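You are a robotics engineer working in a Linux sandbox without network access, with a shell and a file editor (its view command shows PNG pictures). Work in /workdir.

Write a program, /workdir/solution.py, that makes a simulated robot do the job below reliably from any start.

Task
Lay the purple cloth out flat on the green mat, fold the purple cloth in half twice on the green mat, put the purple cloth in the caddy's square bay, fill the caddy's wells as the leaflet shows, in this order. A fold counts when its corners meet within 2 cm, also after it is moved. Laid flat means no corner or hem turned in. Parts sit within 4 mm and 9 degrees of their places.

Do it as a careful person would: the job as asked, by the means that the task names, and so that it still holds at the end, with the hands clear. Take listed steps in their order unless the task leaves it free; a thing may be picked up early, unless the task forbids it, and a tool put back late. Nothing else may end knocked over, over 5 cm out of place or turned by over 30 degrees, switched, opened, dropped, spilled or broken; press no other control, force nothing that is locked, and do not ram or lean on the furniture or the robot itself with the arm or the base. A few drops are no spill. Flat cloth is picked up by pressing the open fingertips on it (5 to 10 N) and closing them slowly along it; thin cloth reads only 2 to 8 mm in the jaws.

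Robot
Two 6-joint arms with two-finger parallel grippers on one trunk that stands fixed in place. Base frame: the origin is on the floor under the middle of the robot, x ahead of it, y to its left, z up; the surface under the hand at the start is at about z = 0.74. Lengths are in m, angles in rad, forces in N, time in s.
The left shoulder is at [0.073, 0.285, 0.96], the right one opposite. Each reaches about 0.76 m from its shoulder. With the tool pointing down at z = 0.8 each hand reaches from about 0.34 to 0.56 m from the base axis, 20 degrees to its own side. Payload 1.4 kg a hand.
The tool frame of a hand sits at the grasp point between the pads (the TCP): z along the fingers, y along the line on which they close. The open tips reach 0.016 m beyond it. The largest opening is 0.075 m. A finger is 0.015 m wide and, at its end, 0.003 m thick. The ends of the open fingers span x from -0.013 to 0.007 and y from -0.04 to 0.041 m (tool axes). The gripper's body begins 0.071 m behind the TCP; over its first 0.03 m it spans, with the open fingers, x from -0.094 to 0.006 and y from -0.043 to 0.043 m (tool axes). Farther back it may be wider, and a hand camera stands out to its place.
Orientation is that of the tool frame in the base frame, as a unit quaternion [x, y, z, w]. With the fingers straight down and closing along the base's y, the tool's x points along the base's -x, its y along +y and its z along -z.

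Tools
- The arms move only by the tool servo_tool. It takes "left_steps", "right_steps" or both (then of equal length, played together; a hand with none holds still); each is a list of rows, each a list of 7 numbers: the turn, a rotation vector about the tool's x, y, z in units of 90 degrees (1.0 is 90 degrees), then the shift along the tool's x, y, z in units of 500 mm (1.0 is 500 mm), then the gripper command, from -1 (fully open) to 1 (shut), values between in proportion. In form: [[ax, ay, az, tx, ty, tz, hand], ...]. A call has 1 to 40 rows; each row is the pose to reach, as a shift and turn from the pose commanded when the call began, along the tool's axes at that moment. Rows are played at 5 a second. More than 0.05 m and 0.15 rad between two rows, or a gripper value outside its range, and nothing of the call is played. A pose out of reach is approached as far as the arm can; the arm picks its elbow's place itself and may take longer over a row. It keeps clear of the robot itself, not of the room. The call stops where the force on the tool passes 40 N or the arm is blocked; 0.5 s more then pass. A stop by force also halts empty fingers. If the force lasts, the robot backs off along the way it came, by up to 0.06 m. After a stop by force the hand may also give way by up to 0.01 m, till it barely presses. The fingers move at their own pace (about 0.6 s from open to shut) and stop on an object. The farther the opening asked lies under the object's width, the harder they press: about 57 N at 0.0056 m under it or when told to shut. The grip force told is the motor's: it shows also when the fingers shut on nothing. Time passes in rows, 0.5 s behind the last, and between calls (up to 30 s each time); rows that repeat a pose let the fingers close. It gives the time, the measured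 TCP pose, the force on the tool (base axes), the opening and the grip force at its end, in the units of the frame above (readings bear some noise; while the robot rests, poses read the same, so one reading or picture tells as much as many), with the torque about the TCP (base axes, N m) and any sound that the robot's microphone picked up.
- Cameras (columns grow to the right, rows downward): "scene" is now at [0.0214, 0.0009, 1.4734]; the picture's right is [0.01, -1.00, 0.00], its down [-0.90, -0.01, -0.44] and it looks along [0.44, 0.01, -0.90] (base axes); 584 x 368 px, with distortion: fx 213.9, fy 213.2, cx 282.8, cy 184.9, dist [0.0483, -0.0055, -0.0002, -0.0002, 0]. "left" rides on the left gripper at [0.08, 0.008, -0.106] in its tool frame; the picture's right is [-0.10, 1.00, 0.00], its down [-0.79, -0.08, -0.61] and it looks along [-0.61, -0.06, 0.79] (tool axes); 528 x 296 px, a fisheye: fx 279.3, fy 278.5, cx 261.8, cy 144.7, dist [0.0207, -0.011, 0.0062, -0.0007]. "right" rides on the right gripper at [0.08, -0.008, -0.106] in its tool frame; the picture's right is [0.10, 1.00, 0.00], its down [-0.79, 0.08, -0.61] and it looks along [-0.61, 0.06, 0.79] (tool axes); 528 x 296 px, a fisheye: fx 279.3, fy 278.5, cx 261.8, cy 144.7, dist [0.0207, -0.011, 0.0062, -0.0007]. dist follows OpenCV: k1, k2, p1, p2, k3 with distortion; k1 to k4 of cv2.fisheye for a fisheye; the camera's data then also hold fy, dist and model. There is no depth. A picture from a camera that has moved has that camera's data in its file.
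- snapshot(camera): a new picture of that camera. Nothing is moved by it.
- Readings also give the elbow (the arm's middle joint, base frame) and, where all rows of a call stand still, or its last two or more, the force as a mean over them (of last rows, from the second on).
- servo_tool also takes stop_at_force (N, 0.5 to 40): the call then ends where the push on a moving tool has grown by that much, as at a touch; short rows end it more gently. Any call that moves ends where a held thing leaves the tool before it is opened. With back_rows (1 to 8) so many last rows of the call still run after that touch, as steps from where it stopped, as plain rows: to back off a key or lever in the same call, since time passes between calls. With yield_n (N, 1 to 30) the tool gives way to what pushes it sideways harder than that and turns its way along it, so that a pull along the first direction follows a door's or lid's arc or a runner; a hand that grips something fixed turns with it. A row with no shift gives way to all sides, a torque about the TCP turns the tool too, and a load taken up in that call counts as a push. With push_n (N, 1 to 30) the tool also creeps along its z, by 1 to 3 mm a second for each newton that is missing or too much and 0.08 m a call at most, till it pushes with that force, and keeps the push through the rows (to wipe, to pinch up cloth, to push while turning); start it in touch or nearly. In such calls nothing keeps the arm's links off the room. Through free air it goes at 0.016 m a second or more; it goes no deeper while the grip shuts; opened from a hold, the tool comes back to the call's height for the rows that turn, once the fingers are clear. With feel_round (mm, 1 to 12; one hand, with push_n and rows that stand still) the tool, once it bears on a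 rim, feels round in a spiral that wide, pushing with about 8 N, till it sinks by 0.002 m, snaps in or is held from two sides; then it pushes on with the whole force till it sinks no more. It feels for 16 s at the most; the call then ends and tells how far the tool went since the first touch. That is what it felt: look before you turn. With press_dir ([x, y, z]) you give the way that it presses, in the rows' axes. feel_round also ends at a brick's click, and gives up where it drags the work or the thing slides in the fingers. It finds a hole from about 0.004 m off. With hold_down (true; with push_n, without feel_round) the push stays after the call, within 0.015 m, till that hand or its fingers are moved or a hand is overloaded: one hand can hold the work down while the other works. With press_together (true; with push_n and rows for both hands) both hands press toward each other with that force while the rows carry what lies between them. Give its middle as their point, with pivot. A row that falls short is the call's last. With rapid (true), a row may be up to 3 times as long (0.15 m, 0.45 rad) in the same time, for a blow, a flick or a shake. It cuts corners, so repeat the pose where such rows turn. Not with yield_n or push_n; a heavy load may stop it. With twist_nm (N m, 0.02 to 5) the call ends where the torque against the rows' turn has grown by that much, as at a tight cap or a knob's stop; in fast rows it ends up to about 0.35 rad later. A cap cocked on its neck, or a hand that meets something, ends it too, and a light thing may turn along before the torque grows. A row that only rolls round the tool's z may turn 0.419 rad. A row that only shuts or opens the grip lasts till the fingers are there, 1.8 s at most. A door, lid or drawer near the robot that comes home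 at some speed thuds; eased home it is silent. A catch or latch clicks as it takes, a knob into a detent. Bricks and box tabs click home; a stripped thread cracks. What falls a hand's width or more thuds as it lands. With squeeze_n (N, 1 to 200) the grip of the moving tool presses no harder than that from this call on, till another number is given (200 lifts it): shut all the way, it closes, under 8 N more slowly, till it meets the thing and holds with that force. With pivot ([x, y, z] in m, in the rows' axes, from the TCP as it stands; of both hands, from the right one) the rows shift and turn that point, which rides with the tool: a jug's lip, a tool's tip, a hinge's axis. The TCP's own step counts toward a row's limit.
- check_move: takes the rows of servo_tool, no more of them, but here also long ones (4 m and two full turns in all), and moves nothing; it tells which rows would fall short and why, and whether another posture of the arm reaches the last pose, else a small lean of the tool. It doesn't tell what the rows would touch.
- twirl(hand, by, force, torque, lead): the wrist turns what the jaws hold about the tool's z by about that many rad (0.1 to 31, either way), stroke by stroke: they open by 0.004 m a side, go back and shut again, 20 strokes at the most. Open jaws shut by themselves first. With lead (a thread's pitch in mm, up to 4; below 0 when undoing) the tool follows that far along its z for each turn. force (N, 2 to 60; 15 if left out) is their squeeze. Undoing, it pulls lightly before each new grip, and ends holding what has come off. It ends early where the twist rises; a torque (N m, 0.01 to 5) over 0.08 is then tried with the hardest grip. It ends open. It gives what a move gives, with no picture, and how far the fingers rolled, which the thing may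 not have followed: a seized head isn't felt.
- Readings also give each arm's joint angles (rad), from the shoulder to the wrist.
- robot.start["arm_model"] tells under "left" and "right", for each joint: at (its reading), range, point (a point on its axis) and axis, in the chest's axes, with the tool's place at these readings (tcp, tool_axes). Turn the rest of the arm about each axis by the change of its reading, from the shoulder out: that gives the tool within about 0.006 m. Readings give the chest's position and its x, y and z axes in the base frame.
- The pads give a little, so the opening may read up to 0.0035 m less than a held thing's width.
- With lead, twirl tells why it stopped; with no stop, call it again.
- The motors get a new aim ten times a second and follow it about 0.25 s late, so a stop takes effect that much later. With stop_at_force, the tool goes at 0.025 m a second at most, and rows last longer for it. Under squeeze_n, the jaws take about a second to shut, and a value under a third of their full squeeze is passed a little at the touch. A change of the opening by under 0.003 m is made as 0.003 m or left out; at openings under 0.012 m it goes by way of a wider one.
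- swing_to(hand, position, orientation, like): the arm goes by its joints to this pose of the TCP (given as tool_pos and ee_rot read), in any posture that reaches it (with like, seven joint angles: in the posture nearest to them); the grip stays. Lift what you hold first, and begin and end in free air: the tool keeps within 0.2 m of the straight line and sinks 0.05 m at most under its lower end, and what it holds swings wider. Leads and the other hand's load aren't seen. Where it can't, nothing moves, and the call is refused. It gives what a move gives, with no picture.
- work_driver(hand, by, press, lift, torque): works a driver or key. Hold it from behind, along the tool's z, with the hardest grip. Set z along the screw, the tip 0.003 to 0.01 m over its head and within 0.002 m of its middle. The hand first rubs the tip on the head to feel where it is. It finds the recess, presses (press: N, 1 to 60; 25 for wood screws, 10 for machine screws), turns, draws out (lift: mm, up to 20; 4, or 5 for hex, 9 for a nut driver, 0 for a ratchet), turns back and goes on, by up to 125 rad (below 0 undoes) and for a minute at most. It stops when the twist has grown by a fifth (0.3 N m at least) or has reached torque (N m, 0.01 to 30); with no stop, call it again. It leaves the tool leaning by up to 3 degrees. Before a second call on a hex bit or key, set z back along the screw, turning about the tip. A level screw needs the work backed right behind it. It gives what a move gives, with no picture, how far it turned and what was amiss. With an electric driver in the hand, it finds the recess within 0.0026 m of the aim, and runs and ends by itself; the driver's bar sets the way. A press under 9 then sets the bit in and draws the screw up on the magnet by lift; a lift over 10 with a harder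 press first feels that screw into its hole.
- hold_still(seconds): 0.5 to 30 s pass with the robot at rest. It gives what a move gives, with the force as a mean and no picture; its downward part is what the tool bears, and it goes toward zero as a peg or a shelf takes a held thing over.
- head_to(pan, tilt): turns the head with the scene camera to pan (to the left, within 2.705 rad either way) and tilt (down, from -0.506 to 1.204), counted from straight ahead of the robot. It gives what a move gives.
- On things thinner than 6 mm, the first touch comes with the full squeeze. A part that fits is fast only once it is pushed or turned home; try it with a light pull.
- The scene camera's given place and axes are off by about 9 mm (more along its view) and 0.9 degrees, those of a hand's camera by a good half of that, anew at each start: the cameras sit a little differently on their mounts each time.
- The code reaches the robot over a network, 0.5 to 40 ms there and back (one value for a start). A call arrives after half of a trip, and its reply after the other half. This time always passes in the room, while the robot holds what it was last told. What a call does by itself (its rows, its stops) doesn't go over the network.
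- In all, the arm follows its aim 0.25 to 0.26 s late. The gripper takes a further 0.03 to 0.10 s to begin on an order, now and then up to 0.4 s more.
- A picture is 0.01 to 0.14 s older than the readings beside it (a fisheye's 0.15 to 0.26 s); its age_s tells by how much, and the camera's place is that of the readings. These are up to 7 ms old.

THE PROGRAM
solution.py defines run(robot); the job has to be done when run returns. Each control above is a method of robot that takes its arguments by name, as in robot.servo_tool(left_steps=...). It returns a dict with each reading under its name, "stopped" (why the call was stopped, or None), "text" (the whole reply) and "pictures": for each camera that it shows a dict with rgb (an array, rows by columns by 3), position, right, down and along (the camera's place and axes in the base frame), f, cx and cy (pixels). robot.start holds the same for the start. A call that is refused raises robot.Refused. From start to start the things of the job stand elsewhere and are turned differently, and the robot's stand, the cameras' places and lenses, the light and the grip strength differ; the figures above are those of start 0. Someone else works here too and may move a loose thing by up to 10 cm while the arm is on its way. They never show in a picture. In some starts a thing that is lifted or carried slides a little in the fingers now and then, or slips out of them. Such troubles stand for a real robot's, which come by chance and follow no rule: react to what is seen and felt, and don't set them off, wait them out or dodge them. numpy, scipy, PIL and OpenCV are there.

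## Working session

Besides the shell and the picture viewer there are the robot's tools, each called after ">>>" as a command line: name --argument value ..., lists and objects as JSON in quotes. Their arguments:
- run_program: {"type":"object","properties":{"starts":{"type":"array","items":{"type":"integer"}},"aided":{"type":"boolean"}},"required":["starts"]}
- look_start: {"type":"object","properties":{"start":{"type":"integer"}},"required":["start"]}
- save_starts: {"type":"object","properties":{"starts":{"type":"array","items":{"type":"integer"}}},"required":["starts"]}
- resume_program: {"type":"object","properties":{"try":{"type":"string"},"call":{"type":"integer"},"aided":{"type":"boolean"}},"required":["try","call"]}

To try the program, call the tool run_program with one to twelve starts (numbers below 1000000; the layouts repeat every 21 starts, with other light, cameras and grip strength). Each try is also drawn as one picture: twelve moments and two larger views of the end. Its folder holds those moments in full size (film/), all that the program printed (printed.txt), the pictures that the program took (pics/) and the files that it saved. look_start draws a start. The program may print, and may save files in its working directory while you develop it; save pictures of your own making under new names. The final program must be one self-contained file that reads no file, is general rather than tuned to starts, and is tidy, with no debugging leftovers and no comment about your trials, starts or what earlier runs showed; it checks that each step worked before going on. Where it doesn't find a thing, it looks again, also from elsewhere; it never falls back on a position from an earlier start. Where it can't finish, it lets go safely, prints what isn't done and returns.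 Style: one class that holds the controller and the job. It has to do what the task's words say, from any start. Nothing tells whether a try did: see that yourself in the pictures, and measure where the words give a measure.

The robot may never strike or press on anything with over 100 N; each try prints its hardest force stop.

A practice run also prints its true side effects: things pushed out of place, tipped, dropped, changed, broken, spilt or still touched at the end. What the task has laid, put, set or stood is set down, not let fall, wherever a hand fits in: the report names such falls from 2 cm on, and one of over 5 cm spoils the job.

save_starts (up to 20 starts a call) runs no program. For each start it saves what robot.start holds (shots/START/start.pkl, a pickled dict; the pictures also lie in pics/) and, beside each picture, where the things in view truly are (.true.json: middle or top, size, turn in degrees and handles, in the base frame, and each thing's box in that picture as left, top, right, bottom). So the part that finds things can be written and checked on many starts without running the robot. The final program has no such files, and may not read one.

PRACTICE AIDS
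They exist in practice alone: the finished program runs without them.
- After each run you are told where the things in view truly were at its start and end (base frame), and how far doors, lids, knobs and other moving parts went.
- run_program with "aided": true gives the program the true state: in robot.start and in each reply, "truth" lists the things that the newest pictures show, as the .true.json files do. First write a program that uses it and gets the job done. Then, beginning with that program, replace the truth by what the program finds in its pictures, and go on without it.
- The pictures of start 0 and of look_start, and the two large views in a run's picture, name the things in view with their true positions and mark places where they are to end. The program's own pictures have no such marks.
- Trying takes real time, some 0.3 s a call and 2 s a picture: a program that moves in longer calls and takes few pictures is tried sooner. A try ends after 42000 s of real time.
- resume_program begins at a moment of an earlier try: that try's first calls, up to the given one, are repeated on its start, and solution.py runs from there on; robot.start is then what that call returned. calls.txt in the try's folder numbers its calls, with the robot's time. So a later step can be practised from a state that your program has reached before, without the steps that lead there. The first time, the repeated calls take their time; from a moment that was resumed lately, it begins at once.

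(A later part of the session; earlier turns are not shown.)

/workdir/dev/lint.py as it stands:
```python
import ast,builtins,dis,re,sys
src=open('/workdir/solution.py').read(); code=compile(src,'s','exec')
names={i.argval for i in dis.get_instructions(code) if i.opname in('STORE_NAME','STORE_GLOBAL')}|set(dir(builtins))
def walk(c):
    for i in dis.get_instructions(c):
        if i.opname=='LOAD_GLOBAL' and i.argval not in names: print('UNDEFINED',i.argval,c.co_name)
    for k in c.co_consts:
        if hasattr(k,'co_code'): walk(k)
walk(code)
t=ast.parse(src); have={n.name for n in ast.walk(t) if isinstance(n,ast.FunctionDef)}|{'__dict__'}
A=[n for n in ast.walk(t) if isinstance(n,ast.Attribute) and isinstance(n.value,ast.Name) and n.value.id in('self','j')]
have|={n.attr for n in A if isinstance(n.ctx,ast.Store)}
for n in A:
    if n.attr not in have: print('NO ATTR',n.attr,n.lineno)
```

```bash
cd /workdir && ls && cat mk.sh && wc -l src/*.py && cat src/p4_cloth.py
```

```text
__pycache__
d2.sh
d3.sh
d4.sh
dbg.sh
dd.sh
dev
f2.npy
mk.sh
pics
runs
safe_169.py
safe_219.py
safe_220.py
shots
solution.py
src
src_216
start0
view
#!/bin/bash
# usage: mk.sh [experiment file]
cd /workdir
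if [ -n "$1" ]; then cat src/p*.py dev/devtools.py "$@" > solution.py; else cat src/p*.py src/tail.py > solution.py; fi
python3 -m py_compile solution.py
python3 dev/lint.py
   110 src/p0_head.py
   257 src/p1_geo.py
   415 src/p2_vis.py
   350 src/p3_ctl.py
   102 src/p3z_world.py
   506 src/p4_cloth.py
   306 src/p5_parts.py
    32 src/p6_job.py
     4 src/tail.py
  2082 total

    # ---- Handling the cloth ------------------------------------------------------------
    def survey_cloth(self):
        """The cloth's outline as the head sees it with the hands out of the way."""
        self.park()
        for pan in (0.0, 0.5, -0.5):
            shape = cloth_shape(self.scene(pan), self.mat, np.arange(-0.36, 0.36, 0.002),
                                np.arange(-0.72, 0.4, 0.002), CLOTH_Z)
            if shape is not None and shape.area > 0.005:
                return shape
        raise Trouble("the purple cloth is not to be seen")

    def hover(self, goals, opening, rise=0.06):
        """Brings the hands over their poses from above."""
        self.rise(*goals, z=0.86)
        self.swing({hand: self.reach(hand, at_height(tip, 0.9), axes) for hand, (tip, axes) in goals.items()},
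                   dict.fromkeys(goals, opening))
        self.follow({hand: [(tip + rise * UP, axes)] for hand, (tip, axes) in goals.items()}, adapt=True)

    def touch_down(self, goals, force, clear):
        """Lines the fingertips up `clear` over their poses, and sets them down with this force."""
        above = {hand: (tip + clear * UP, axes) for hand, (tip, axes) in goals.items()}
        self.follow({hand: [pose] for hand, pose in above.items()}, 0.012)
        self.settle({hand: pose[0] for hand, pose in above.items()}, 0.002)
        self.follow({hand: [pose] for hand, pose in goals.items()}, 0.01)
        if force:
            self.press(goals, force)

    def plan_bite(self, hand, edge, closing, bite, flipped, best_lean=0.0):
        """The pose with one fingertip beside the cloth's edge and the other on the cloth, leaning only sideways."""
        options, span = [], bite.depth + bite.outside
        for lean, swivel in product(np.arange(-0.8, 0.96, 0.05), (0, 0.15, -0.15, 0.3, -0.3)):
            axes = jaw_axes(closing + swivel, bite.tilt, lean, flipped)
            inner = at_height(edge + bite.depth * towards(closing), MAT_Z + 0.005 * abs(axes[2, 0]) + np.tan(bite.tilt) * span / 2)
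            options.append((abs(lean - best_lean) + 1.5 * abs(swivel), [(inner - span / 2 * towards(closing + swivel), axes)]))
        return self.choose(hand, options, span / np.cos(bite.tilt))[0][0]

    def bite(self, goals, closing, bite):
        """Pins the cloth with the inner fingertips and slowly brings the outer ones up to them. Gives the pinned spots."""
        self.grip(dict.fromkeys(goals, bite.depth + bite.outside))
        self.touch_down(goals, 7.0, 0.018)
        pinned = {}
        for _ in range(3):
            shares = np.r_[np.linspace(0, 1, 2 + int(max(map(self.width, goals)) / 0.007)), 1]
            commands = {}
            for hand in goals:
                tip, axes = self.pose(hand)
                slide = self.width(hand) / 2 * axes[:, 1] * np.sign(axes[:, 1] @ towards(closing))
                pinned.setdefault(hand, tip + slide)
                point, axes, _ = forward(hand, self.command[hand])
                tilted = turn(bite.tilting * towards(closing - np.pi / 2)) @ axes
                point = point + (axes - tilted) @ TIP + bite.lead * towards(closing)
                commands[hand] = [inverse(hand, (point + share * slide * [1, 1, 0], tilted))[0] for share in shares]
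            if self.play(commands, {hand: self.width(hand) * (1 - shares) for hand in goals}, squeeze_n=20):
                break
            self.opening.update({hand: self.width(hand) for hand in goals})
            self.press(goals)
        self.grip(dict.fromkeys(goals, 0.0), squeeze_n=200)
        return pinned

    def left_behind(self, hand, edge, closing, depth):
        """Whether a layer of the cloth still lies on the mat between `edge` and this depth."""
        view = self.look(hand)
        pixels = project(view, grid((*edge[:2], closing), np.linspace(depth / 2, depth, 8), np.linspace(-0.008, 0.008, 5), CLOTH_Z))
        return (sample(view.purple, pixels) * (1 - sample(view.hidden, pixels, 1))).mean() > 0.4

    def holds_cloth(self, hand):
        return self.opening[hand] == 0 and self.width(hand) > 0.0008

    def carry(self, routes, step=0.02):
        done = self.follow(routes, step, adapt=True)
        if not all(self.holds_cloth(hand) for hand in routes):
            raise Trouble("the cloth slipped out of the fingers")
        if not done and any(np.linalg.norm(self.pose(hand)[0] - route[-1][0]) > 0.04 for hand, route in routes.items()):
            raise Trouble("an arm was held up while it carried the cloth")

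    def put_down_cloth(self):
        """Lays whatever the hands still hold of the cloth out on the mat and lets go."""
        holding = [hand for hand in SIDE if self.holds_cloth(hand)]
        empty = [hand for hand in SIDE if hand not in holding]
        if empty:
            self.grip({hand: max(0.03, self.opening[hand]) for hand in empty})
            self.park(*empty)
        if holding:
            routes = {}
            for hand in holding:
                tip, axes = self.pose(hand)
                y = 0.12 * SIDE[hand] * (len(holding) - 1)
                stops = [[0.1, y, tip[2]], [-0.12, y, 0.765]] if tip[2] > 0.82 else [local(at_height(tip, 0.76), self.sheet)]
                routes[hand] = [(place(stop, self.sheet), axes) for stop in stops]
            self.follow(routes, 0.02, adapt=True)
            self.grip({hand: 0.03 for hand in holding}, 3)
            self.park(*holding)

    @contextmanager
    def handling_cloth(self):
        """Frees the hands if the step within fails, so that another can be tried."""
        try:
            yield
        except Trouble as trouble:
            print(f"Trying again, as {trouble}.")
            self.put_down_cloth()

    # ---- Laying the cloth flat ---------------------------------------------------------
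    def touchdown(self, sheet):
        """The farthest place (x and y in `sheet`) from which the hands can start to draw the hanging cloth down."""
        spots = np.array(list(product(np.arange(0, 0.221, 0.005), (0, -0.02, -0.04, 0.02, 0.04), [0])))
        fine = local(place(spots, sheet), self.mat)[:, 0] < np.where(spots[:, 1] < 0, 0.19, 0.235)
        for hand, side in SIDE.items():
            fine &= np.linalg.norm((place(spots + [0.018, 0.138 * side, 0], sheet) - arm_base(hand))[:, :2], axis=1) < 0.775
        return spots[np.argmax(fine + np.minimum(spots[:, 0], 0.19) + 0.1 * spots[:, 0] - 0.3 * np.abs(spots[:, 1])), :2]

    def best_place(self, half, strains):
        """The frame on the mat, for a cloth of these half sides, at which the strains that it gives are least."""
        frames = [np.r_[place([x, y, 0], self.mat)[:2], self.mat[2] + yaw]
                  for x, y, yaw in product(np.linspace(-0.11, 0.11, 21), np.linspace(-0.055, 0.055, 11), np.linspace(-0.3, 0.3, 7))
                  if (np.abs(about_z(yaw)[:2, :2]) @ half + np.abs([x, y])).max() < MAT_HALF - 0.0145]
        return min(frames, key=lambda frame: np.sum(np.maximum(strains(frame), 0) ** 2) + 0.05 * np.sum((frame - self.mat) ** 2))

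    def sheet_strains(self, frame):
        """What makes it hard for the arms to lay the open cloth here, and to take it up again."""
        near = {hand: place([-0.15, 0.15 * side, 0], frame) for hand, side in SIDE.items()}
        run_up, aside = self.touchdown(frame)
        return [0.21 - run_up, 8 * (0.17 - run_up), 0.5 * abs(aside), distance("right", near["right"]) - 0.48,
                *(weight * (least - point[0]) for point in near.values() for weight, least in ((0.4, 0.3), (8, 0.2)))]

    def strip_strains(self, frame):
        """What makes it hard for the arms to lay the cloth here in the first fold, and to fold it again."""
        start = place([[-STRIP_START, -0.15, 0], [-STRIP_START, 0.15, 0]], frame)
        return [10 * (0.195 - start[:, 0].min()), 5 * (-0.24 - local(start, self.mat)[:, 0].min()),
                2 * (distance("left", place([0, -0.14, 0], frame)) - 0.43), distance("right", place([0, -0.14, 0], frame)) - 0.55]

    def lies_open(self, shape):
        """Whether the cloth lies in one layer, with its near hem stretched out."""
        seen = cloth_box(shape, self.sheet[2])[2]
        return shape.area > 0.82 * CLOTH_SIDE ** 2 and np.linalg.norm(seen[1] - seen[0]) > 0.9 * CLOTH_SIDE

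    def lies_flat(self, shape):
        corners = cloth_box(shape, self.sheet[2])[2]
        sides = np.linalg.norm(corners - np.roll(corners, 1, 0), axis=1)
        diagonals = np.linalg.norm(corners[:2] - corners[2:], axis=1) / np.sqrt(2)
        # A corner under the robot's shoulder plate is seen cut off.
        least = 0.915 if corners[:, 0].min() > 0.195 else 0.88
        return (min(*sides, *diagonals) > least * CLOTH_SIDE and shape.area > 0.9 * CLOTH_SIDE ** 2
                and np.abs(local(corners, self.mat)[:, :2]).max() < MAT_HALF)

    def draw_away(self, shape):
        """Pulls the open cloth by a far corner till the near one is clear of the robot's body. Gives its outline."""
        for _ in range(2):
            sheet, _, seen = cloth_box(shape, self.sheet[2])
            side, near, far = min((1, seen[1], seen[2]), (-1, seen[0], seen[3]), key=lambda entry: entry[1][0])
            lacking = np.interp(abs(near[1]), *NEAREST_CORNER) - near[0]
            if lacking < 0:
                break
            edge, closing = far + 0.012 * unit(near - far), sheet[2] - side * np.pi / 2
            hand, shift = min(SIDE, key=lambda hand: distance(hand, edge)), min(lacking + 0.035, 0.085) * towards(sheet[2] - 0.1 * side)
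            goal = {hand: self.plan_bite(hand, edge, closing, CORNER_BITE, better_flipped(hand, (edge, closing)))}
            self.hover(goal, FULL_OPENING)
            pinned, axes = self.bite(goal, closing, CORNER_BITE._replace(lead=0.012))[hand], goal[hand][1]
            self.carry({hand: [(pinned + 0.015 * UP, axes), (pinned + 0.008 * UP + shift, axes)]}, 0.012)
            self.grip({hand: 0.025}, 2)
            shape = self.survey_cloth()
        return shape

    def choose_hem(self, shape):
        """The corners, for the right and the left hand, that most likely end one free hem."""
        options = []
        for pair in combinations(shape.corners, 2):
            right, left = sorted(pair, key=lambda corner: corner.point @ towards(self.mat[2] + 2.0))
            length = np.linalg.norm(right.point - left.point)
            if abs(length / CLOTH_SIDE - 0.96) < 0.1 and max(distance("right", right.point), distance("left", left.point)) < 0.72:
                shadow = hem_shadow(shape.view, right.point, left.point)
                height = RAISED_Z if shadow > 0.28 else CLOTH_Z
                options.append((shadow - 2 * (right.share + left.share),
                                {"right": corner_at(right, height), "left": corner_at(left, height)}))
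        if not options:
            raise Trouble("no free hem of the cloth is to be seen")
        return max(options, key=lambda option: option[0])[1]

    def inspect_corner(self, hand, corner):
        """The corner as the hand sees it from over the cloth, where it stands out against the table."""
        sight = towards(heading(corner.point - corner.eye)) + 0.7 * corner.outward
        roll = np.clip(wrap(heading(sight) - bearing(hand, corner.point)), -1.4, 1.4)
        self.rise(hand)
        self.swing({hand: self.viewpoint(hand, corner.point, 0.24, roll)}, {hand: FULL_OPENING})
        return corner_near(self.look(hand), corner.point, corner.outward).point

    def plan_scoop(self, hand, point, inward, flipped):
        """The fingertips' way for slipping one finger under a raised corner."""
        options = []
        for swivel, tilt, lean, flip in product((0, -0.25, -0.5, 0.25), (0.7, 0.55, 0.85, 1.0), np.arange(-0.6, 0.61, 0.15), (0, 1)):
            way, end = towards(inward + swivel), point + (0.025 - 0.008 * abs(lean)) * towards(inward) + 0.01 * abs(lean) * UP
            axes = jaw_axes(inward + swivel, tilt, lean, flip)
            middle = 0.015 * axes[:, 1] * np.sign(axes[:, 1] @ way)
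            poses = [(end - back * way + lift * UP + middle, axes) for back, lift in
                     ((0.036, 0.012), (0.036, -0.01), (0.008, -0.01), (0.006, 0.001))]
            room = self.clearance(poses[1], 0.03)[1]
            options.append((np.hypot(swivel, tilt - 0.7) + 2.5 * abs(lean) + 60 * max(0.015 - room, 0) + (flip != flipped), poses, flip))
        return self.choose(hand, options, 0.03, room=(-1, 0.002))

    def plan_nip(self, hand, tip, closing, flipped):
        """The most upright pose in which the hand can come down on `tip`."""
        options = []
        for swivel, lean, aside, flip in product((0, 0.2, -0.2, 0.4, -0.4), np.arange(0, 1.1, 0.05), (0, 0.5, -0.5, 1, -1), (0, 1)):
            axes = turn(lean * towards(bearing(hand, tip) + aside - np.pi / 2)) @ jaw_axes(closing + swivel, 0, 0, flip)
            options.append((abs(swivel) + lean + abs(axes[2, 1]) + 0.3 * (flip != flipped), [(tip, axes), (tip + 0.05 * UP, axes)], flip))
        return self.choose(hand, options, 0.04)

    def scoop_corner(self, hand, poses):
        """Slips one finger under a corner that lies on other layers, higher or lower till the jaws hold that layer alone."""
        self.hover({hand: poses[0]}, 0.03, rise=0.03)
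        self.look(hand)
        lift = 0
        for _ in range(3):
            self.follow({hand: poses[:1]}, 0.012)
            self.settle({hand: poses[0][0]}, 0.002)
            self.follow({hand: [(tip + lift * UP, axes) for tip, axes in poses[1:]]}, 0.006)
            self.grip({hand: 0.0}, 4, squeeze_n=200)
            if self.holds_cloth(hand) and self.width(hand) < 0.004:
                return
            lift += 0.005 if self.holds_cloth(hand) else -0.004
            self.grip({hand: 0.03}, 3)
        self.follow({hand: poses[:1]}, 0.012)

    def nip_corner(self, hand, pose, raised):
        """Takes a corner from above, with the fingers centred on the cloth's tip if that stands up."""
        tip, axes = pose
        self.hover({hand: pose}, 0.042)
        view, offsets = self.look(hand), np.outer(np.arange(-0.03, 0.031, 0.001), unit(axes[:, 1] * [1, 1, 0]))
        across = sample(view.purple, project(view, tip + 0.01 * UP + offsets))
        if across.sum() < 6:
            raise Trouble("a corner of the cloth is not where it was expected")
        tip = tip + raised * across @ offsets / across.sum()
< truncated lines 271-306 >
...f share > 0.2:
            goal = at_height(pivot + about_z(-0.16 * share) @ (tip - pivot) * 0.98, tip[2] + 0.03)
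            self.carry({"left": [(tip + 0.025 * UP, axes), (goal, turn(-0.4 * share * line) @ axes)]})

    def take_free_hem(self, hem):
        """Takes the crumpled cloth by the ends of one hem. Gives how the hands hold it, and the hem's frame."""
        facing, hold, corners = heading(hem["left"].point - hem["right"].point) - np.pi / 2, {}, {}
        for hand in SIDE:
            offset, *hold[hand] = self.take_corner(hand, hem[hand], facing)
            if hand == "left":
                self.make_room(hem["right"].point)
            corners[hand] = self.pose(hand)[0] - offset
        return hold, hem_frame(corners)

    def take_near_hem(self, shape):
        """Takes the open cloth by its near corners. Gives how the hands hold it, and the hem's frame."""
        seen = cloth_box(self.draw_away(shape), self.sheet[2])[2]
        corners = {"right": seen[0], "left": seen[1]}
        facing = hem_frame(corners)[2]
        flips = {hand: better_flipped(hand, (corners[hand], facing)) for hand in SIDE}

        def bites():
            return {hand: self.plan_bite(hand, corners[hand] - 0.011 * towards(facing + side * np.pi / 2),
                                         facing, CORNER_BITE, flips[hand], BITE_LEAN[hand]) for hand, side in SIDE.items()}

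        self.hover(bites(), FULL_OPENING)
        corners = {hand: corner_near(self.look(hand), corners[hand], towards(facing + side * 0.75 * np.pi)).point
                   for hand, side in SIDE.items()}
        pinned = self.bite(bites(), facing, CORNER_BITE)
        if not all(self.holds_cloth(hand) and self.width(hand) < 0.01 for hand in SIDE):
            raise Trouble("a corner of the cloth was missed or bunched up")
        spots = {hand: hem_spot(hand, pinned[hand] - corners[hand], facing) * [0, 1, 0] + [PLEAT[hand], 0, 0] for hand in SIDE}
        return {hand: (spots[hand], flips[hand]) for hand in SIDE}, hem_frame(corners)

    def spread(self, hold, start):
        """Lifts the cloth by one hem till it hangs open, and draws it down onto the mat."""
        sheet = self.sheet
        start[2] = sheet[2] + wrap(start[2] - sheet[2])
        for gone, turned, z, tilt in ((0.15, 0.15, 0.86, 0.1), (0.5, 0.55, 0.97, 0.4), (1, 1, 1.07, 0.4)):
            self.carry_hem(hold, start + (sheet - start) * [gone, gone, turned], [(0, z, tilt)], 0.005)
        run_up, aside = self.touchdown(sheet)
        self.carry_hem(hold, sheet, [(run_up, 1.045, 0.8, aside)])
        self.reply = self.robot.hold_still(seconds=1.0)
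        righting = np.interp(place([-0.15, -0.15, 0], sheet)[0], (0.26, 0.3), (0.6, 0.4))
        tips = self.carry_hem(hold, sheet, [(run_up - share * (run_up + 0.146), z, 0.8 - righting * share, aside * max(1 - share / 0.8, 0))
                                            for share, z in ((0.3, 0.995), (0.57, 0.94), (0.79, 0.87), (0.92, 0.81), (1, 0.753))])
        self.settle({hand: tip + 0.008 * SIDE[hand] * towards(sheet[2] + np.pi / 2) for hand, tip in tips.items()}, 0.003, 1)
        self.grip({hand: 0.03 for hand in SIDE}, 3)

    # ---- Folding and stowing -----------------------------------------------------------
    def fold_first(self, hold, start):
        """Lifts the near hem, lays the hanging cloth down from its other hem and brings the hems together."""
        strip = self.best_place([0.085, 0.155], self.strip_strains)
        frame = np.r_[place([-STRIP_START, 0, 0], strip)[:2], strip[2]]
        self.carry_hem(hold, start, [(0, 0.8, 0.3)], 0.003)
        self.carry_hem(hold, frame, [(0.11, 1.05, 0.3), (0, 1.045, 0.3)])
        self.reply = self.robot.hold_still(seconds=1.0)
        self.carry_hem(hold, frame, [(0.115, 0.99, 0.2), (0.225, 0.935, 0.2), (0.235, 0.89, 0.2), (0.17, 0.86, 0.3)])
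        hem = hem_frame({hand: outer_corner(self.look(hand), place([0.06, 0.15 * side, CLOTH_Z], frame), frame[2], side)
                         for hand, side in SIDE.items()})
        # The upper layer is laid to the left by half of what it gains as the inner one of the next fold.
        # That is less if the strip is drawn along for that fold.
        aside = 0.0132 - 0.03 * np.linalg.norm(self.plan_strip_move(hem))
        hold = {hand: (spot + [0, aside, 0], flipped) for hand, (spot, flipped) in hold.items()}
        self.carry_hem(hold, hem, [(0.165, 0.875, 0.25), (0.115, 0.848, 0.3), (0.068, 0.818, 0.4), (0.025, 0.778, 0.4)])
        self.look("right")
        # A taut hem would spring towards the hand that opens last.
        self.settle(self.carry_hem(hold, hem, [(0, 0.758, 0.4)], 0.0025), 0.002, 2)
        self.grip({hand: 0.025 for hand in SIDE}, 2)
        self.folds = 1

    def bite_strip(self, hand, shape):
        """Takes both layers at the strip's right end. Gives the bitten edge, the pinned spot, the near corners and the flip."""
        strip, _, seen = cloth_box(shape, self.mat[2])
        closing, ends = strip[2] + np.pi / 2, {}
        flipped = better_flipped(hand, ((seen[0] + seen[3]) / 2, closing), ((seen[1] + seen[2]) / 2, closing))
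        for end, corner in (("left", seen[1]), ("right", seen[0])):
            self.hover({hand: (corner - 0.005 * towards(strip[2]), jaw_axes(closing, 0, 0, flipped))}, FULL_OPENING, rise=0.08)
            ends[end] = outer_corner(self.look(hand), at_height(corner, STRIP_Z), strip[2], SIDE[end])
        closing = heading(ends["left"] - ends["right"])
        edge = at_height(ends["right"] + STRIP_GRIP * towards(closing - np.pi / 2), CLOTH_Z)
        self.follow({hand: [(edge + 0.05 * UP, jaw_axes(closing, 0.1, 0, flipped))]}, adapt=True)
        edge = edge_near(self.look(hand), edge, closing)
        pose = self.plan_bite(hand, edge, closing, STRIP_BITE, flipped)
        return edge, self.bite({hand: pose}, closing, STRIP_BITE)[hand], ends, flipped

    def tow_strip(self, hand, raised, end, move):
        """Draws the strip along by its raised end. Gives the frame of its other end, moved as that is seen to move."""
        (tip, axes), outlines = raised, []
        taut = tip - 0.066 * towards(end[2] + np.pi / 2) - 0.045 * UP
        for moved, route in ((0, []), (move, [(taut, axes), (taut + move, axes)])):
            self.carry({hand: route + [(tip + moved, about_z(0.3) @ axes)]}, 0.015)
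            outlines.append(cloth_near(self.look(hand), place([0.075, -0.03, STRIP_Z], end) + moved, 0.13).edge)
        before = local(outlines[0], end)
        before = before[before[:, 1] > -0.06]
        return least_squares(lambda frame: cdist(place(before, frame), outlines[1]).min(1), end + move,
                             loss="soft_l1", f_scale=0.001, x_scale=[0.01, 0.01, 0.1]).x

    def plan_strip_move(self, strip):
        """The move along itself that brings the strip's middle as near to the right arm as it needs it."""
        crease = place([[0, 0, 0], [0.08, 0, 0], [0.16, 0, 0]], strip)
        moves = [length * towards(strip[2] - np.pi / 2) for length in np.arange(0.04, 0.25, 0.005)]
        moves = [move for move in moves if (local(crease + move, self.mat)[:, :2] + MAT_HALF > [0.022, 0.018]).all()]
        return min([np.zeros(3)] + moves, key=lambda move: max(distance("right", crease[1] + move), 0.54) + 0.3 * np.linalg.norm(move))

    def shortfall(self, end):
        """How much farther the strip's raised end has to go, as told by the place where the fold has begun to form."""
        crease = edge_near(self.scene(), place([0.03, -0.16, STACK_Z], end), end[2] + np.pi / 2)
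        return np.clip(0.7 * (-local(crease, end)[1] - 0.152), -0.008, 0.01)

    def fold_second(self, shape):
        """Lays the strip's right end over onto its left end, where the right hand will reach the fold."""
        hand = "left"
        edge, start, ends, flipped = self.bite_strip(hand, shape)
        strip = hem_frame(ends)
        end = np.r_[ends["left"][:2], strip[2]]
        # The strip is as much longer than the cloth as its layers are out of step.
        surplus = np.clip(np.linalg.norm(ends["left"] - ends["right"]) - CLOTH_SIDE, 0, 0.014)
        first, span = local(start, end), -0.0025 - 0.55 * surplus - 2 * local(start, strip)[1]

        def route():
            # It ends sideways with the near side raised, which draws the drooping corners out to their full length.
            return [(place(first + [aside, share * span, height], end),
                     turn(roll * towards(end[2] + np.pi / 2)) @ jaw_axes(end[2] + np.pi / 2, tilt, 0, flipped))
                    for aside, share, height, tilt, roll in SECOND_FOLD]

        self.lift_layers(hand, route()[:3], edge, strip[2] + np.pi / 2, 0.024)
        move = self.plan_strip_move(strip)
        if move.any():
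            end = self.tow_strip(hand, route()[2], end, move)
        # The farther the strip was drawn, the more its upper layers fall back once they are let go.
        allowance = np.array([0.028, 0.036]) * (np.linalg.norm(move) - 0.11)
        first[0] += allowance[0]
        self.folds = 2
        self.carry({hand: route()[3:6]})
        span += allowance[1] + self.shortfall(end)
        self.carry({hand: route()[6:]})
        self.settle({hand: route()[-1][0]}, 0.002, 2)
        self.slip_out(hand, 0.03)

    def slip_out(self, hand, opening):
        """Lets go of the cloth and draws the fingers back along themselves."""
        self.grip({hand: opening}, 3)
        tip, axes = self.pose(hand)
        self.follow({hand: [(tip - 0.04 * axes[:, 2], axes)]}, 0.015, adapt=True)

    def lift_layers(self, hand, route, edge, closing, depth):
        """Lifts the pinched layers along `route`, and lays them back if one of them stays on the mat."""
        self.carry({hand: route[1:]})
        if self.left_behind(hand, edge, closing, depth):
            self.carry({hand: route[-2::-1]})
            self.grip({hand: 0.03}, 3)
            raise Trouble("the fingers missed a layer of the cloth")

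    def plan_towing(self, hand, middle, closing, bite):
        """The pose in which the hand takes the folded cloth's edge near its middle, and a route that keeps that edge level."""
        bay = np.r_[place(at_height(BAY_MIDDLE, 0), self.caddy)[:2], self.caddy[2]]
        aside = np.interp(local(middle, bay)[1], *STOW_ASIDE)
        if hand == "left":
            end, oversteer, heights = [-0.07, 0.225, 0], 0, ((0.225, 0.26), (0.76, 0.768))
        else:
            end, oversteer = [0, -0.054, 0], 0.5 * (distance(hand, bay) < 0.6)
            heights = (-0.055, -0.025, 0.03, 0.13, 0.255), (0.77, 0.8, 0.822, 0.825, 0.772)
        lean = np.interp(max(distance(hand, middle), distance(hand, place(end, bay))), (0.45, 0.61), (0, 0.55))
        flipped = better_flipped(hand, (middle, closing), (place(end, bay), bay[2] + np.pi / 2))
        edge, goal = middle + aside * towards(closing - np.pi / 2), np.add(end, [aside, 0, 0])
        pose = self.plan_bite(hand, edge, closing, bite, flipped, lean)
        square = about_z(-closing - wrap(heading(pose[1][:, 1]) - closing, np.pi)) @ pose[1]
        grips = [(abs(roll) + tilt + 25 * lift, lift, about_x(roll) @ about_y(tilt) @ square)
                 for roll, tilt, lift in product(np.arange(-0.8, 0.81, 0.04), (-0.1, 0.05, 0.2, 0.35), (0, 0.006, 0.012, 0.018))]
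        return pose, [self.choose(hand, [(cost, [(place([x, y, np.interp(y, *heights) + lift], bay), about_z(bay[2] + trailing) @ axes)])
                                         for cost, lift, axes in grips], STOW_OPENING, room=(-1, 0.008))[0][0]
                      for x, y, trailing in towing_track(local(edge + bite.depth * towards(closing), bay), closing - bay[2], goal, oversteer)]

    def stow(self, shape):
        """Draws the folded cloth by its closed edge into the bay, or first to where the right hand reaches it."""
        stack, size, _ = cloth_box(shape, self.mat[2])
        edge = place([0, -size[1] / 2, STACK_Z], stack)
        hand = "left"
        with suppress(Trouble):
            self.plan_towing("right", edge, stack[2] + np.pi / 2, STACK_BITE)
            hand = "right"
        self.swing({hand: self.viewpoint(hand, edge, 0.28)}, {hand: FULL_OPENING})
        seen = cloth_box(cloth_near(self.look(hand), at_height(stack, STACK_Z), 0.15), stack[2])[2]
        edge, closing = (seen[0] + seen[3]) / 2, heading(seen[3] - seen[0]) + np.pi / 2
        bite = STACK_BITE
        for tries_left in (2, 1, 0):
            self.hover({hand: self.plan_towing(hand, edge, closing, bite)[0]}, FULL_OPENING)
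            pose, route = self.plan_towing(hand, edge_near(self.look(hand), edge, closing), closing, bite)
            pinned = self.bite({hand: pose}, closing, bite)[hand]
            # Jaws that hold fewer or more than the four layers would draw them apart.
            if 0.0058 < self.width(hand) < 0.0105 or not tries_left:
                break
            bite = bite._replace(depth=bite.depth + 0.005 * np.sign(0.008 - self.width(hand)))
            self.slip_out(hand, 0.03)
        self.carry({hand: [(at_height(pinned, 0.765), pose[1])] + route}, 0.015)
        self.settle({hand: route[-1][0]}, 0.003, 1)
        self.slip_out(hand, STOW_OPENING)

    def looks_folded(self, shape):
        """Whether the outline is that of the cloth after the folds that were made."""
        size = cloth_box(shape, self.mat[2])[1]
        return (self.folds > 0 and np.abs(size - [0.165, 0.3 if self.folds == 1 else 0.165]).max() < 0.035
                and shape.area > (0.9 - 0.1 * self.folds) * size.prod())

    def lies_in_bay(self, shape):
        return np.abs(local(shape.middle, self.caddy)[:2] - BAY_MIDDLE).max() < 0.03

    def lay_flat(self):
        """Spreads the cloth till it is seen to lie flat on the mat. Gives its outline."""
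        for _ in range(7):
            shape = self.survey_cloth()
            if self.lies_flat(shape):
                return shape
            with self.handling_cloth():
                self.spread(*self.take_near_hem(shape) if self.lies_open(shape) else self.take_free_hem(self.choose_hem(shape)))
        raise Trouble("the cloth could not be laid flat")

    def pack_cloth(self):
        """Lays, folds and stows the cloth, each time going on from the state in which it is seen."""
        shape = self.lay_flat()
        for _ in range(10):
            if self.folds == 2 and self.lies_in_bay(shape):
                return
            if not self.looks_folded(shape):
                self.folds = 0
                if not self.lies_open(shape):
                    shape = self.lay_flat()
            with self.handling_cloth():
                if self.folds == 0:
                    self.fold_first(*self.take_near_hem(shape))
                elif self.folds == 1:
                    self.fold_second(shape)
                else:
                    self.stow(shape)
            shape = self.survey_cloth()
        raise Trouble("the cloth could not be folded and stowed")
```

```bash
cd /workdir && cat src/p0_head.py && cat d4.sh && cat dev/t130.py && cat dev/t131.py
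```

```text
"""Lay the purple cloth flat, fold it twice, stow it in the caddy and fill the caddy's wells.

The green mat anchors the frame in which everything is measured. Each hand picture is
registered on the edges of the mat and the caddy, and these registrations keep a model of
each arm's errors up to date, so that all goals can be given as true poses.
"""
from collections import namedtuple
from contextlib import contextmanager, suppress
from functools import lru_cache
from itertools import combinations, product
from types import SimpleNamespace

import cv2
import numpy as np
from scipy.optimize import least_squares
from scipy.spatial.distance import cdist
from scipy.spatial.transform import Rotation

# ---- The robot -------------------------------------------------------------------------
SIDE = {"left": 1, "right": -1}
JOINT_RANGE = np.array([[-2.583, 3.019], [-1.536, 2.059], [0.035, 3.054],
                        [-1.536, 1.536], [0.035, 3.107], [-2.059, 2.059]])
JOINT_LAG = np.array([0.005, 0.016, 0.012, 0.007, 0.007, 0.006])
MOST_ROLL = 1.92
UPPER_ARM, FOREARM, WRIST_DROP = 0.264, np.array([0.245, 0.0, 0.06]), 0.074
WRIST_TO_TCP = np.array([0.0439, 0.0, 0.1663])
DOWN = np.diag([-1.0, 1.0, -1.0])
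UP = np.array([0.0, 0.0, 1.0])
FULL_OPENING = 0.075
TIP = np.array([0.0, 0.0, 0.016])
# Outline of the finger on the +y side as the hand camera sees it; y counts from its pad.
FINGER = np.array([[0.0082, 0.0221, -0.0532], [0.0072, 0.0071, -0.0141], [0.0054, 0.0033, 0.016],
                   [0.0046, 0.0007, 0.016], [-0.0052, 0.0006, 0.016], [-0.0166, 0.0003, 0.0004],
                   [-0.0393, 0.0008, -0.0276]])
# Balls round the wrist, the gripper, its camera and its fingers: place in the tool frame and radius.
HAND_BALLS = np.array([[-0.045, 0, -0.167, 0.055], [-0.042, 0, -0.068, 0.08], [0.082, 0, -0.118, 0.04], [-0.017, 0, -0.003, 0.052]])
SHOULDER_PLATE = ([-1, -0.42, 0.8], [0.146, 0.42, 0.845])
# Spread of an arm's errors: joint zeros, sag of joints 2 to 5, base place and tilt, tool place and tilt.
ARM_SPREAD = np.array([0.02, 0.03, 0.03, 0.04, 0.04, 0.04, 0.003, 0.003, 0.015, 0.015,
                       0.02, 0.02, 0.01, 0.012, 0.015, 0.02, 0.002, 0.002, 0.003, 0.007, 0.007, 0.007])

# ---- The things of the job -------------------------------------------------------------
TABLE_Z, MAT_Z, MAT_HALF = 0.74, 0.741, 0.22
# The caddy's own frame: x away from the robot, y from the wells towards the square bay.
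CADDY_HALF = np.array([0.0965, 0.1575])
BAY_MIDDLE, BAY_HALF, BAY_Z, WALL_Z = np.array([0.0, 0.061]), 0.0925, 0.745, 0.77
BLOCK_Z, WELL_Z = 0.766, 0.746
WELLS = np.array([[-0.060, -0.0665, 0.026], [0.002, -0.0665, 0.023], [0.060, -0.0665, 0.020],
                  [-0.068, -0.1265, 0.012], [-0.027, -0.1265, 0.014], [0.018, -0.1265, 0.016],
                  [0.066, -0.1265, 0.018]])
# The hands keep out of the room behind the caddy, where the leaflet leans.
LEAFLET_ROOM = ([0.135, -0.3, 0], [1, 0.3, 1.02])
# The parts in the leaflet's order. For shares of the height, `profile` gives the share of the radius, `band` the
# edges of a label, and `looks` the logarithms of red and blue over green and the brightness beside the table's.
Part = namedtuple("Part", "name step well radius height profile band looks")
TIN = (0, 0.91), (0.04, 0.97), (0.72, 0.97), (0.74, 1), (0.96, 1), (1, 0.94)
BOTTLE = (0, 0.9), (0.02, 1), (0.72, 1), (0.82, 0.58), (0.98, 0.58), (1, 0.52)
BRUSH = (0, 0.88), (0.02, 1), (0.6, 1), (0.62, 0.93), (0.74, 0.86), (0.98, 0.98), (1, 0.9)
PARTS = (
    Part("chrome paste tin", 1, 1, 0.022, 0.040, TIN, (), ((0.4, 0.7, 0, 0.22), (0.7, 0.8, 0, 0.22), (1, 0.75, 0.03, 0.5))),
    Part("wax tin", 1, 0, 0.025, 0.040, TIN, (), ((0.4, 0.17, -0.4, 0.28), (0.7, 0.17, -0.45, 0.28), (1, 0.17, -0.35, 0.62))),
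    Part("alloy polish bottle", 2, 2, 0.019, 0.085, BOTTLE, (0.46, 0.6),
         ((0.12, 0, -0.02, 0.55), (0.36, 0, -0.02, 0.67), (0.53, 0, -0.02, 0.34), (0.68, 0, 0, 0.75), (0.9, 0, 0, 0.85), (1, 0, 0, 1.3))),
    Part("spoke brush", 3, 4, 0.013, 0.075, BRUSH, (0.61, 0.74),
         ((0.15, 0.22, -0.36, 0.33), (0.48, 0.22, -0.36, 0.36), (0.88, 0.04, -0.03, 0.2), (1, 0.06, -0.04, 0.34))),
    Part("touch-up paint bottle", 3, 3, 0.011, 0.060, BOTTLE, (0.44, 0.7),
         ((0.15, 0, -0.03, 0.22), (0.56, 0, 0, 0.55), (0.85, 0, 0, 0.2), (1, 0, 0, 0.33))),
    Part("saddle soap bottle", 4, 6, 0.017, 0.080, BOTTLE, (0.24, 0.41),
         ((0.12, -0.3, -0.22, 0.27), (0.32, -0.05, -0.05, 0.5), (0.52, -0.4, -0.28, 0.3), (0.68, -0.4, -0.28, 0.32),
          (0.9, -0.48, -0.32, 0.3), (1, -0.4, -0.26, 0.52))),
    Part("visor spray bottle", 4, 5, 0.015, 0.090, BOTTLE, (0.24, 0.4),
         ((0.12, -0.22, 0.33, 0.3), (0.32, -0.03, 0.05, 0.55), (0.52, -0.28, 0.42, 0.36), (0.68, -0.3, 0.44, 0.37),
          (0.9, -0.4, 0.52, 0.33), (1, -0.3, 0.46, 0.54))))
CLOTH_SIDE, CLOTH_Z, STRIP_Z, STACK_Z, RAISED_Z = 0.30, 0.745, 0.747, 0.755, 0.763
# A part is tilted by this angle as it enters its well.
DIP = 0.13
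# The least x at which an upright hand can pinch a hem beside the robot's shoulder plate.
NEAREST_CORNER = (0.28, 0.32, 0.39, 0.45), (0.22, 0.25, 0.25, 0.215)
# In a bite at the cloth's edge, one fingertip comes down `depth` inside it and the other `outside` beside it.
# The soft arm is led into the cloth by `lead`, so that the outer fingertip slides and the inner one stays.
# The hand starts with `tilt`, and adds `tilting` to keep the outer fingertip down against the give of the wrist.
Bite = namedtuple("Bite", "depth outside tilt lead tilting")
CORNER_BITE = Bite(0.021, 0.011, 0.1, 0.005, 0)
STRIP_BITE = Bite(0.029, 0.011, 0.12, 0.021, 0.1)
STACK_BITE = Bite(0.027, 0.022, 0.15, 0.018, 0.13)
# A bite at a corner takes up this much of the cloth's length.
PLEAT = {"left": 0.0075, "right": 0.02}
# A hand that leans outwards as it bites keeps the side hem taut once it has straightened up.
BITE_LEAN = {"left": 0.1, "right": -0.45}
SPLAY = 0.1
# In the second fold, the fingers take the end of the strip this far from its corners.
STRIP_GRIP = 0.062
# Stations of the second fold: shift away from the corners' side, share of the way, height, tilt and roll.
SECOND_FOLD = ((0, 0, 0.008, 0.1, 0), (0, 0.135, 0.065, 0.1, 0), (0, 0.31, 0.118, -0.05, 0),
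               (0.012, 0.55, 0.134, -0.4, 0), (0.012, 0.81, 0.1, -0.85, 0.25), (-0.024, 0.96, 0.055, -1.1, 0.25),
               (-0.014, 1.02, 0.026, -1.1, 0.1), (0.001, 1.032, 0.018, -1.1, 0))
STOW_OPENING = 0.046
# For a short and a long way to the bay, the folded cloth arrives straight if drawn this far from its edge's middle.
STOW_ASIDE = (0.3, 0.45), (0.001, -0.006)
# It trails as if it ran on an axle this far behind the fingers.
TOWED_LENGTH = 0.1
# In the first fold, the hands start to lay the hanging cloth down this far before the middle of its place.
STRIP_START = 0.155
# A corner of the cloth's outline as seen from `eye`; `share` tells how much of a disc round it is cloth.
Corner = namedtuple("Corner", "point outward share eye")


class Trouble(Exception):
    """A step did not work out."""

#!/bin/bash
cd /workdir; python3 - "$@" <<'Q'
import sys,glob,os,re
for d in sorted(glob.glob('runs/%s_start*'%sys.argv[1])):
    L=[l.strip() for l in open(d+'/dbg.txt').read().replace('the ','').split('\n') if l.strip() and not re.match(r'cad|WRONG|MARK|[ns]\d|w\d\.\d/\d\.\d$|@\d+ open 1.0 s\d+$|tow|[lr]-?\d\.\d$',l)]
    print(d.split('start')[1]+'L%d'%(int(d.split('start')[1])%21),';'.join(L)[:int(sys.argv[2]) if len(sys.argv)>2 else 900])
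Q
date +%T
import glob,re,sys,numpy as np
np.set_printoptions(precision=1,suppress=True,linewidth=200)
def load(runs):
    X=[]
    for r in runs:
      for d in sorted(glob.glob('/workdir/runs/%s_*/dbg.txt'%r)):
        t=open(d).read().split('PARTS')[0]; s=int(d.split('start')[1].split('/')[0])
        k=re.findall(r'w(\S+)\n(?:tow(\d+).*\n)?K c5=(\S+) sur=(\S+) fix=(\S+)',t); m=re.findall(r'^@\d+ A(\S+)/(\S+) B(\S+)/(\S+) D(\S+)/(\S+) M(\d+)',t,re.M)
        f=re.findall(r'^@\d+ A(\S+)/(\S+) B(\S+)/(\S+)$',t,re.M)
        if len(k)==1 and len(m)>1: X.append([int(r),s,s%21,float(k[0][1] or 0),float(k[0][0]),*map(float,k[0][2:4]),*map(float,f[-1]),*map(float,m[0]),*map(float,m[-1])])
    return np.array(X)
if __name__=='__main__':
    X=load(sys.argv[1].split(','))
    if len(sys.argv)>2:
        for x in X[np.argsort(X[:,3])]: print(*x[1:4].astype(int),'|',*x[4:7],'|',*x[7:11].astype(int),'|',*x[11:18].astype(int),'|',*x[18:].astype(int))
    for n,s in (('notow',X[:,3]==0),('tow',X[:,3]>0)):
        Y=X[s]; print(n,len(Y),'f1',Y[:,7:11].mean(0),Y[:,7:11].std(0)); print(' mat',Y[:,11:18].mean(0),Y[:,11:18].std(0)); print(' bay',Y[:,18:].mean(0),Y[:,18:].std(0)); print(' inc',(Y[:,18:]-Y[:,11:18]).mean(0),(Y[:,18:]-Y[:,11:18]).std(0))
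from t130 import *
X=load(sys.argv[1].split(','))
def comp(P):
    A,B,D=P[:,0:2],P[:,2:4],P[:,4:6]; return np.c_[B,A-D,(A+D-B)/2]
def back(c):
    B,d,m=c[:,0:2],c[:,2:4],c[:,4:6]; P=np.stack([m+B/2+d/2,B,m+B/2-d/2,0*B],1); return np.linalg.norm(P[:,:,None]-P[:,None],axis=-1).max((1,2))
names='Bx By ADx ADy mx my iBx iBy iADx iADy imx imy'.split(); rng=np.random.default_rng(0)
for n,s in (('long',X[:,3]<100),('tow',X[:,3]>100)):
    Y=X[s]; c=comp(Y[:,11:17]); Z=np.c_[c,comp(Y[:,18:24])-c]
    print(n,len(Y)); print(' '.join('%s %.1f±%.1f'%t for t in zip(names,Z.mean(0),Z.std(0))))
    S=rng.multivariate_normal(np.zeros(12),np.cov(Z.T),40000)
    def p(k):
        W=Z.mean(0)+S*k; a,b=back(W[:,:6]),back(W[:,:6]+W[:,6:]); return 100*np.array([(a>20).mean(),(b>20).mean()])
    print('base',p(np.ones(12)),*['%s %s'%(names[i],p(1-.5*np.eye(12)[i])) for i in (2,3,4,5,8,9,10,11)])
```

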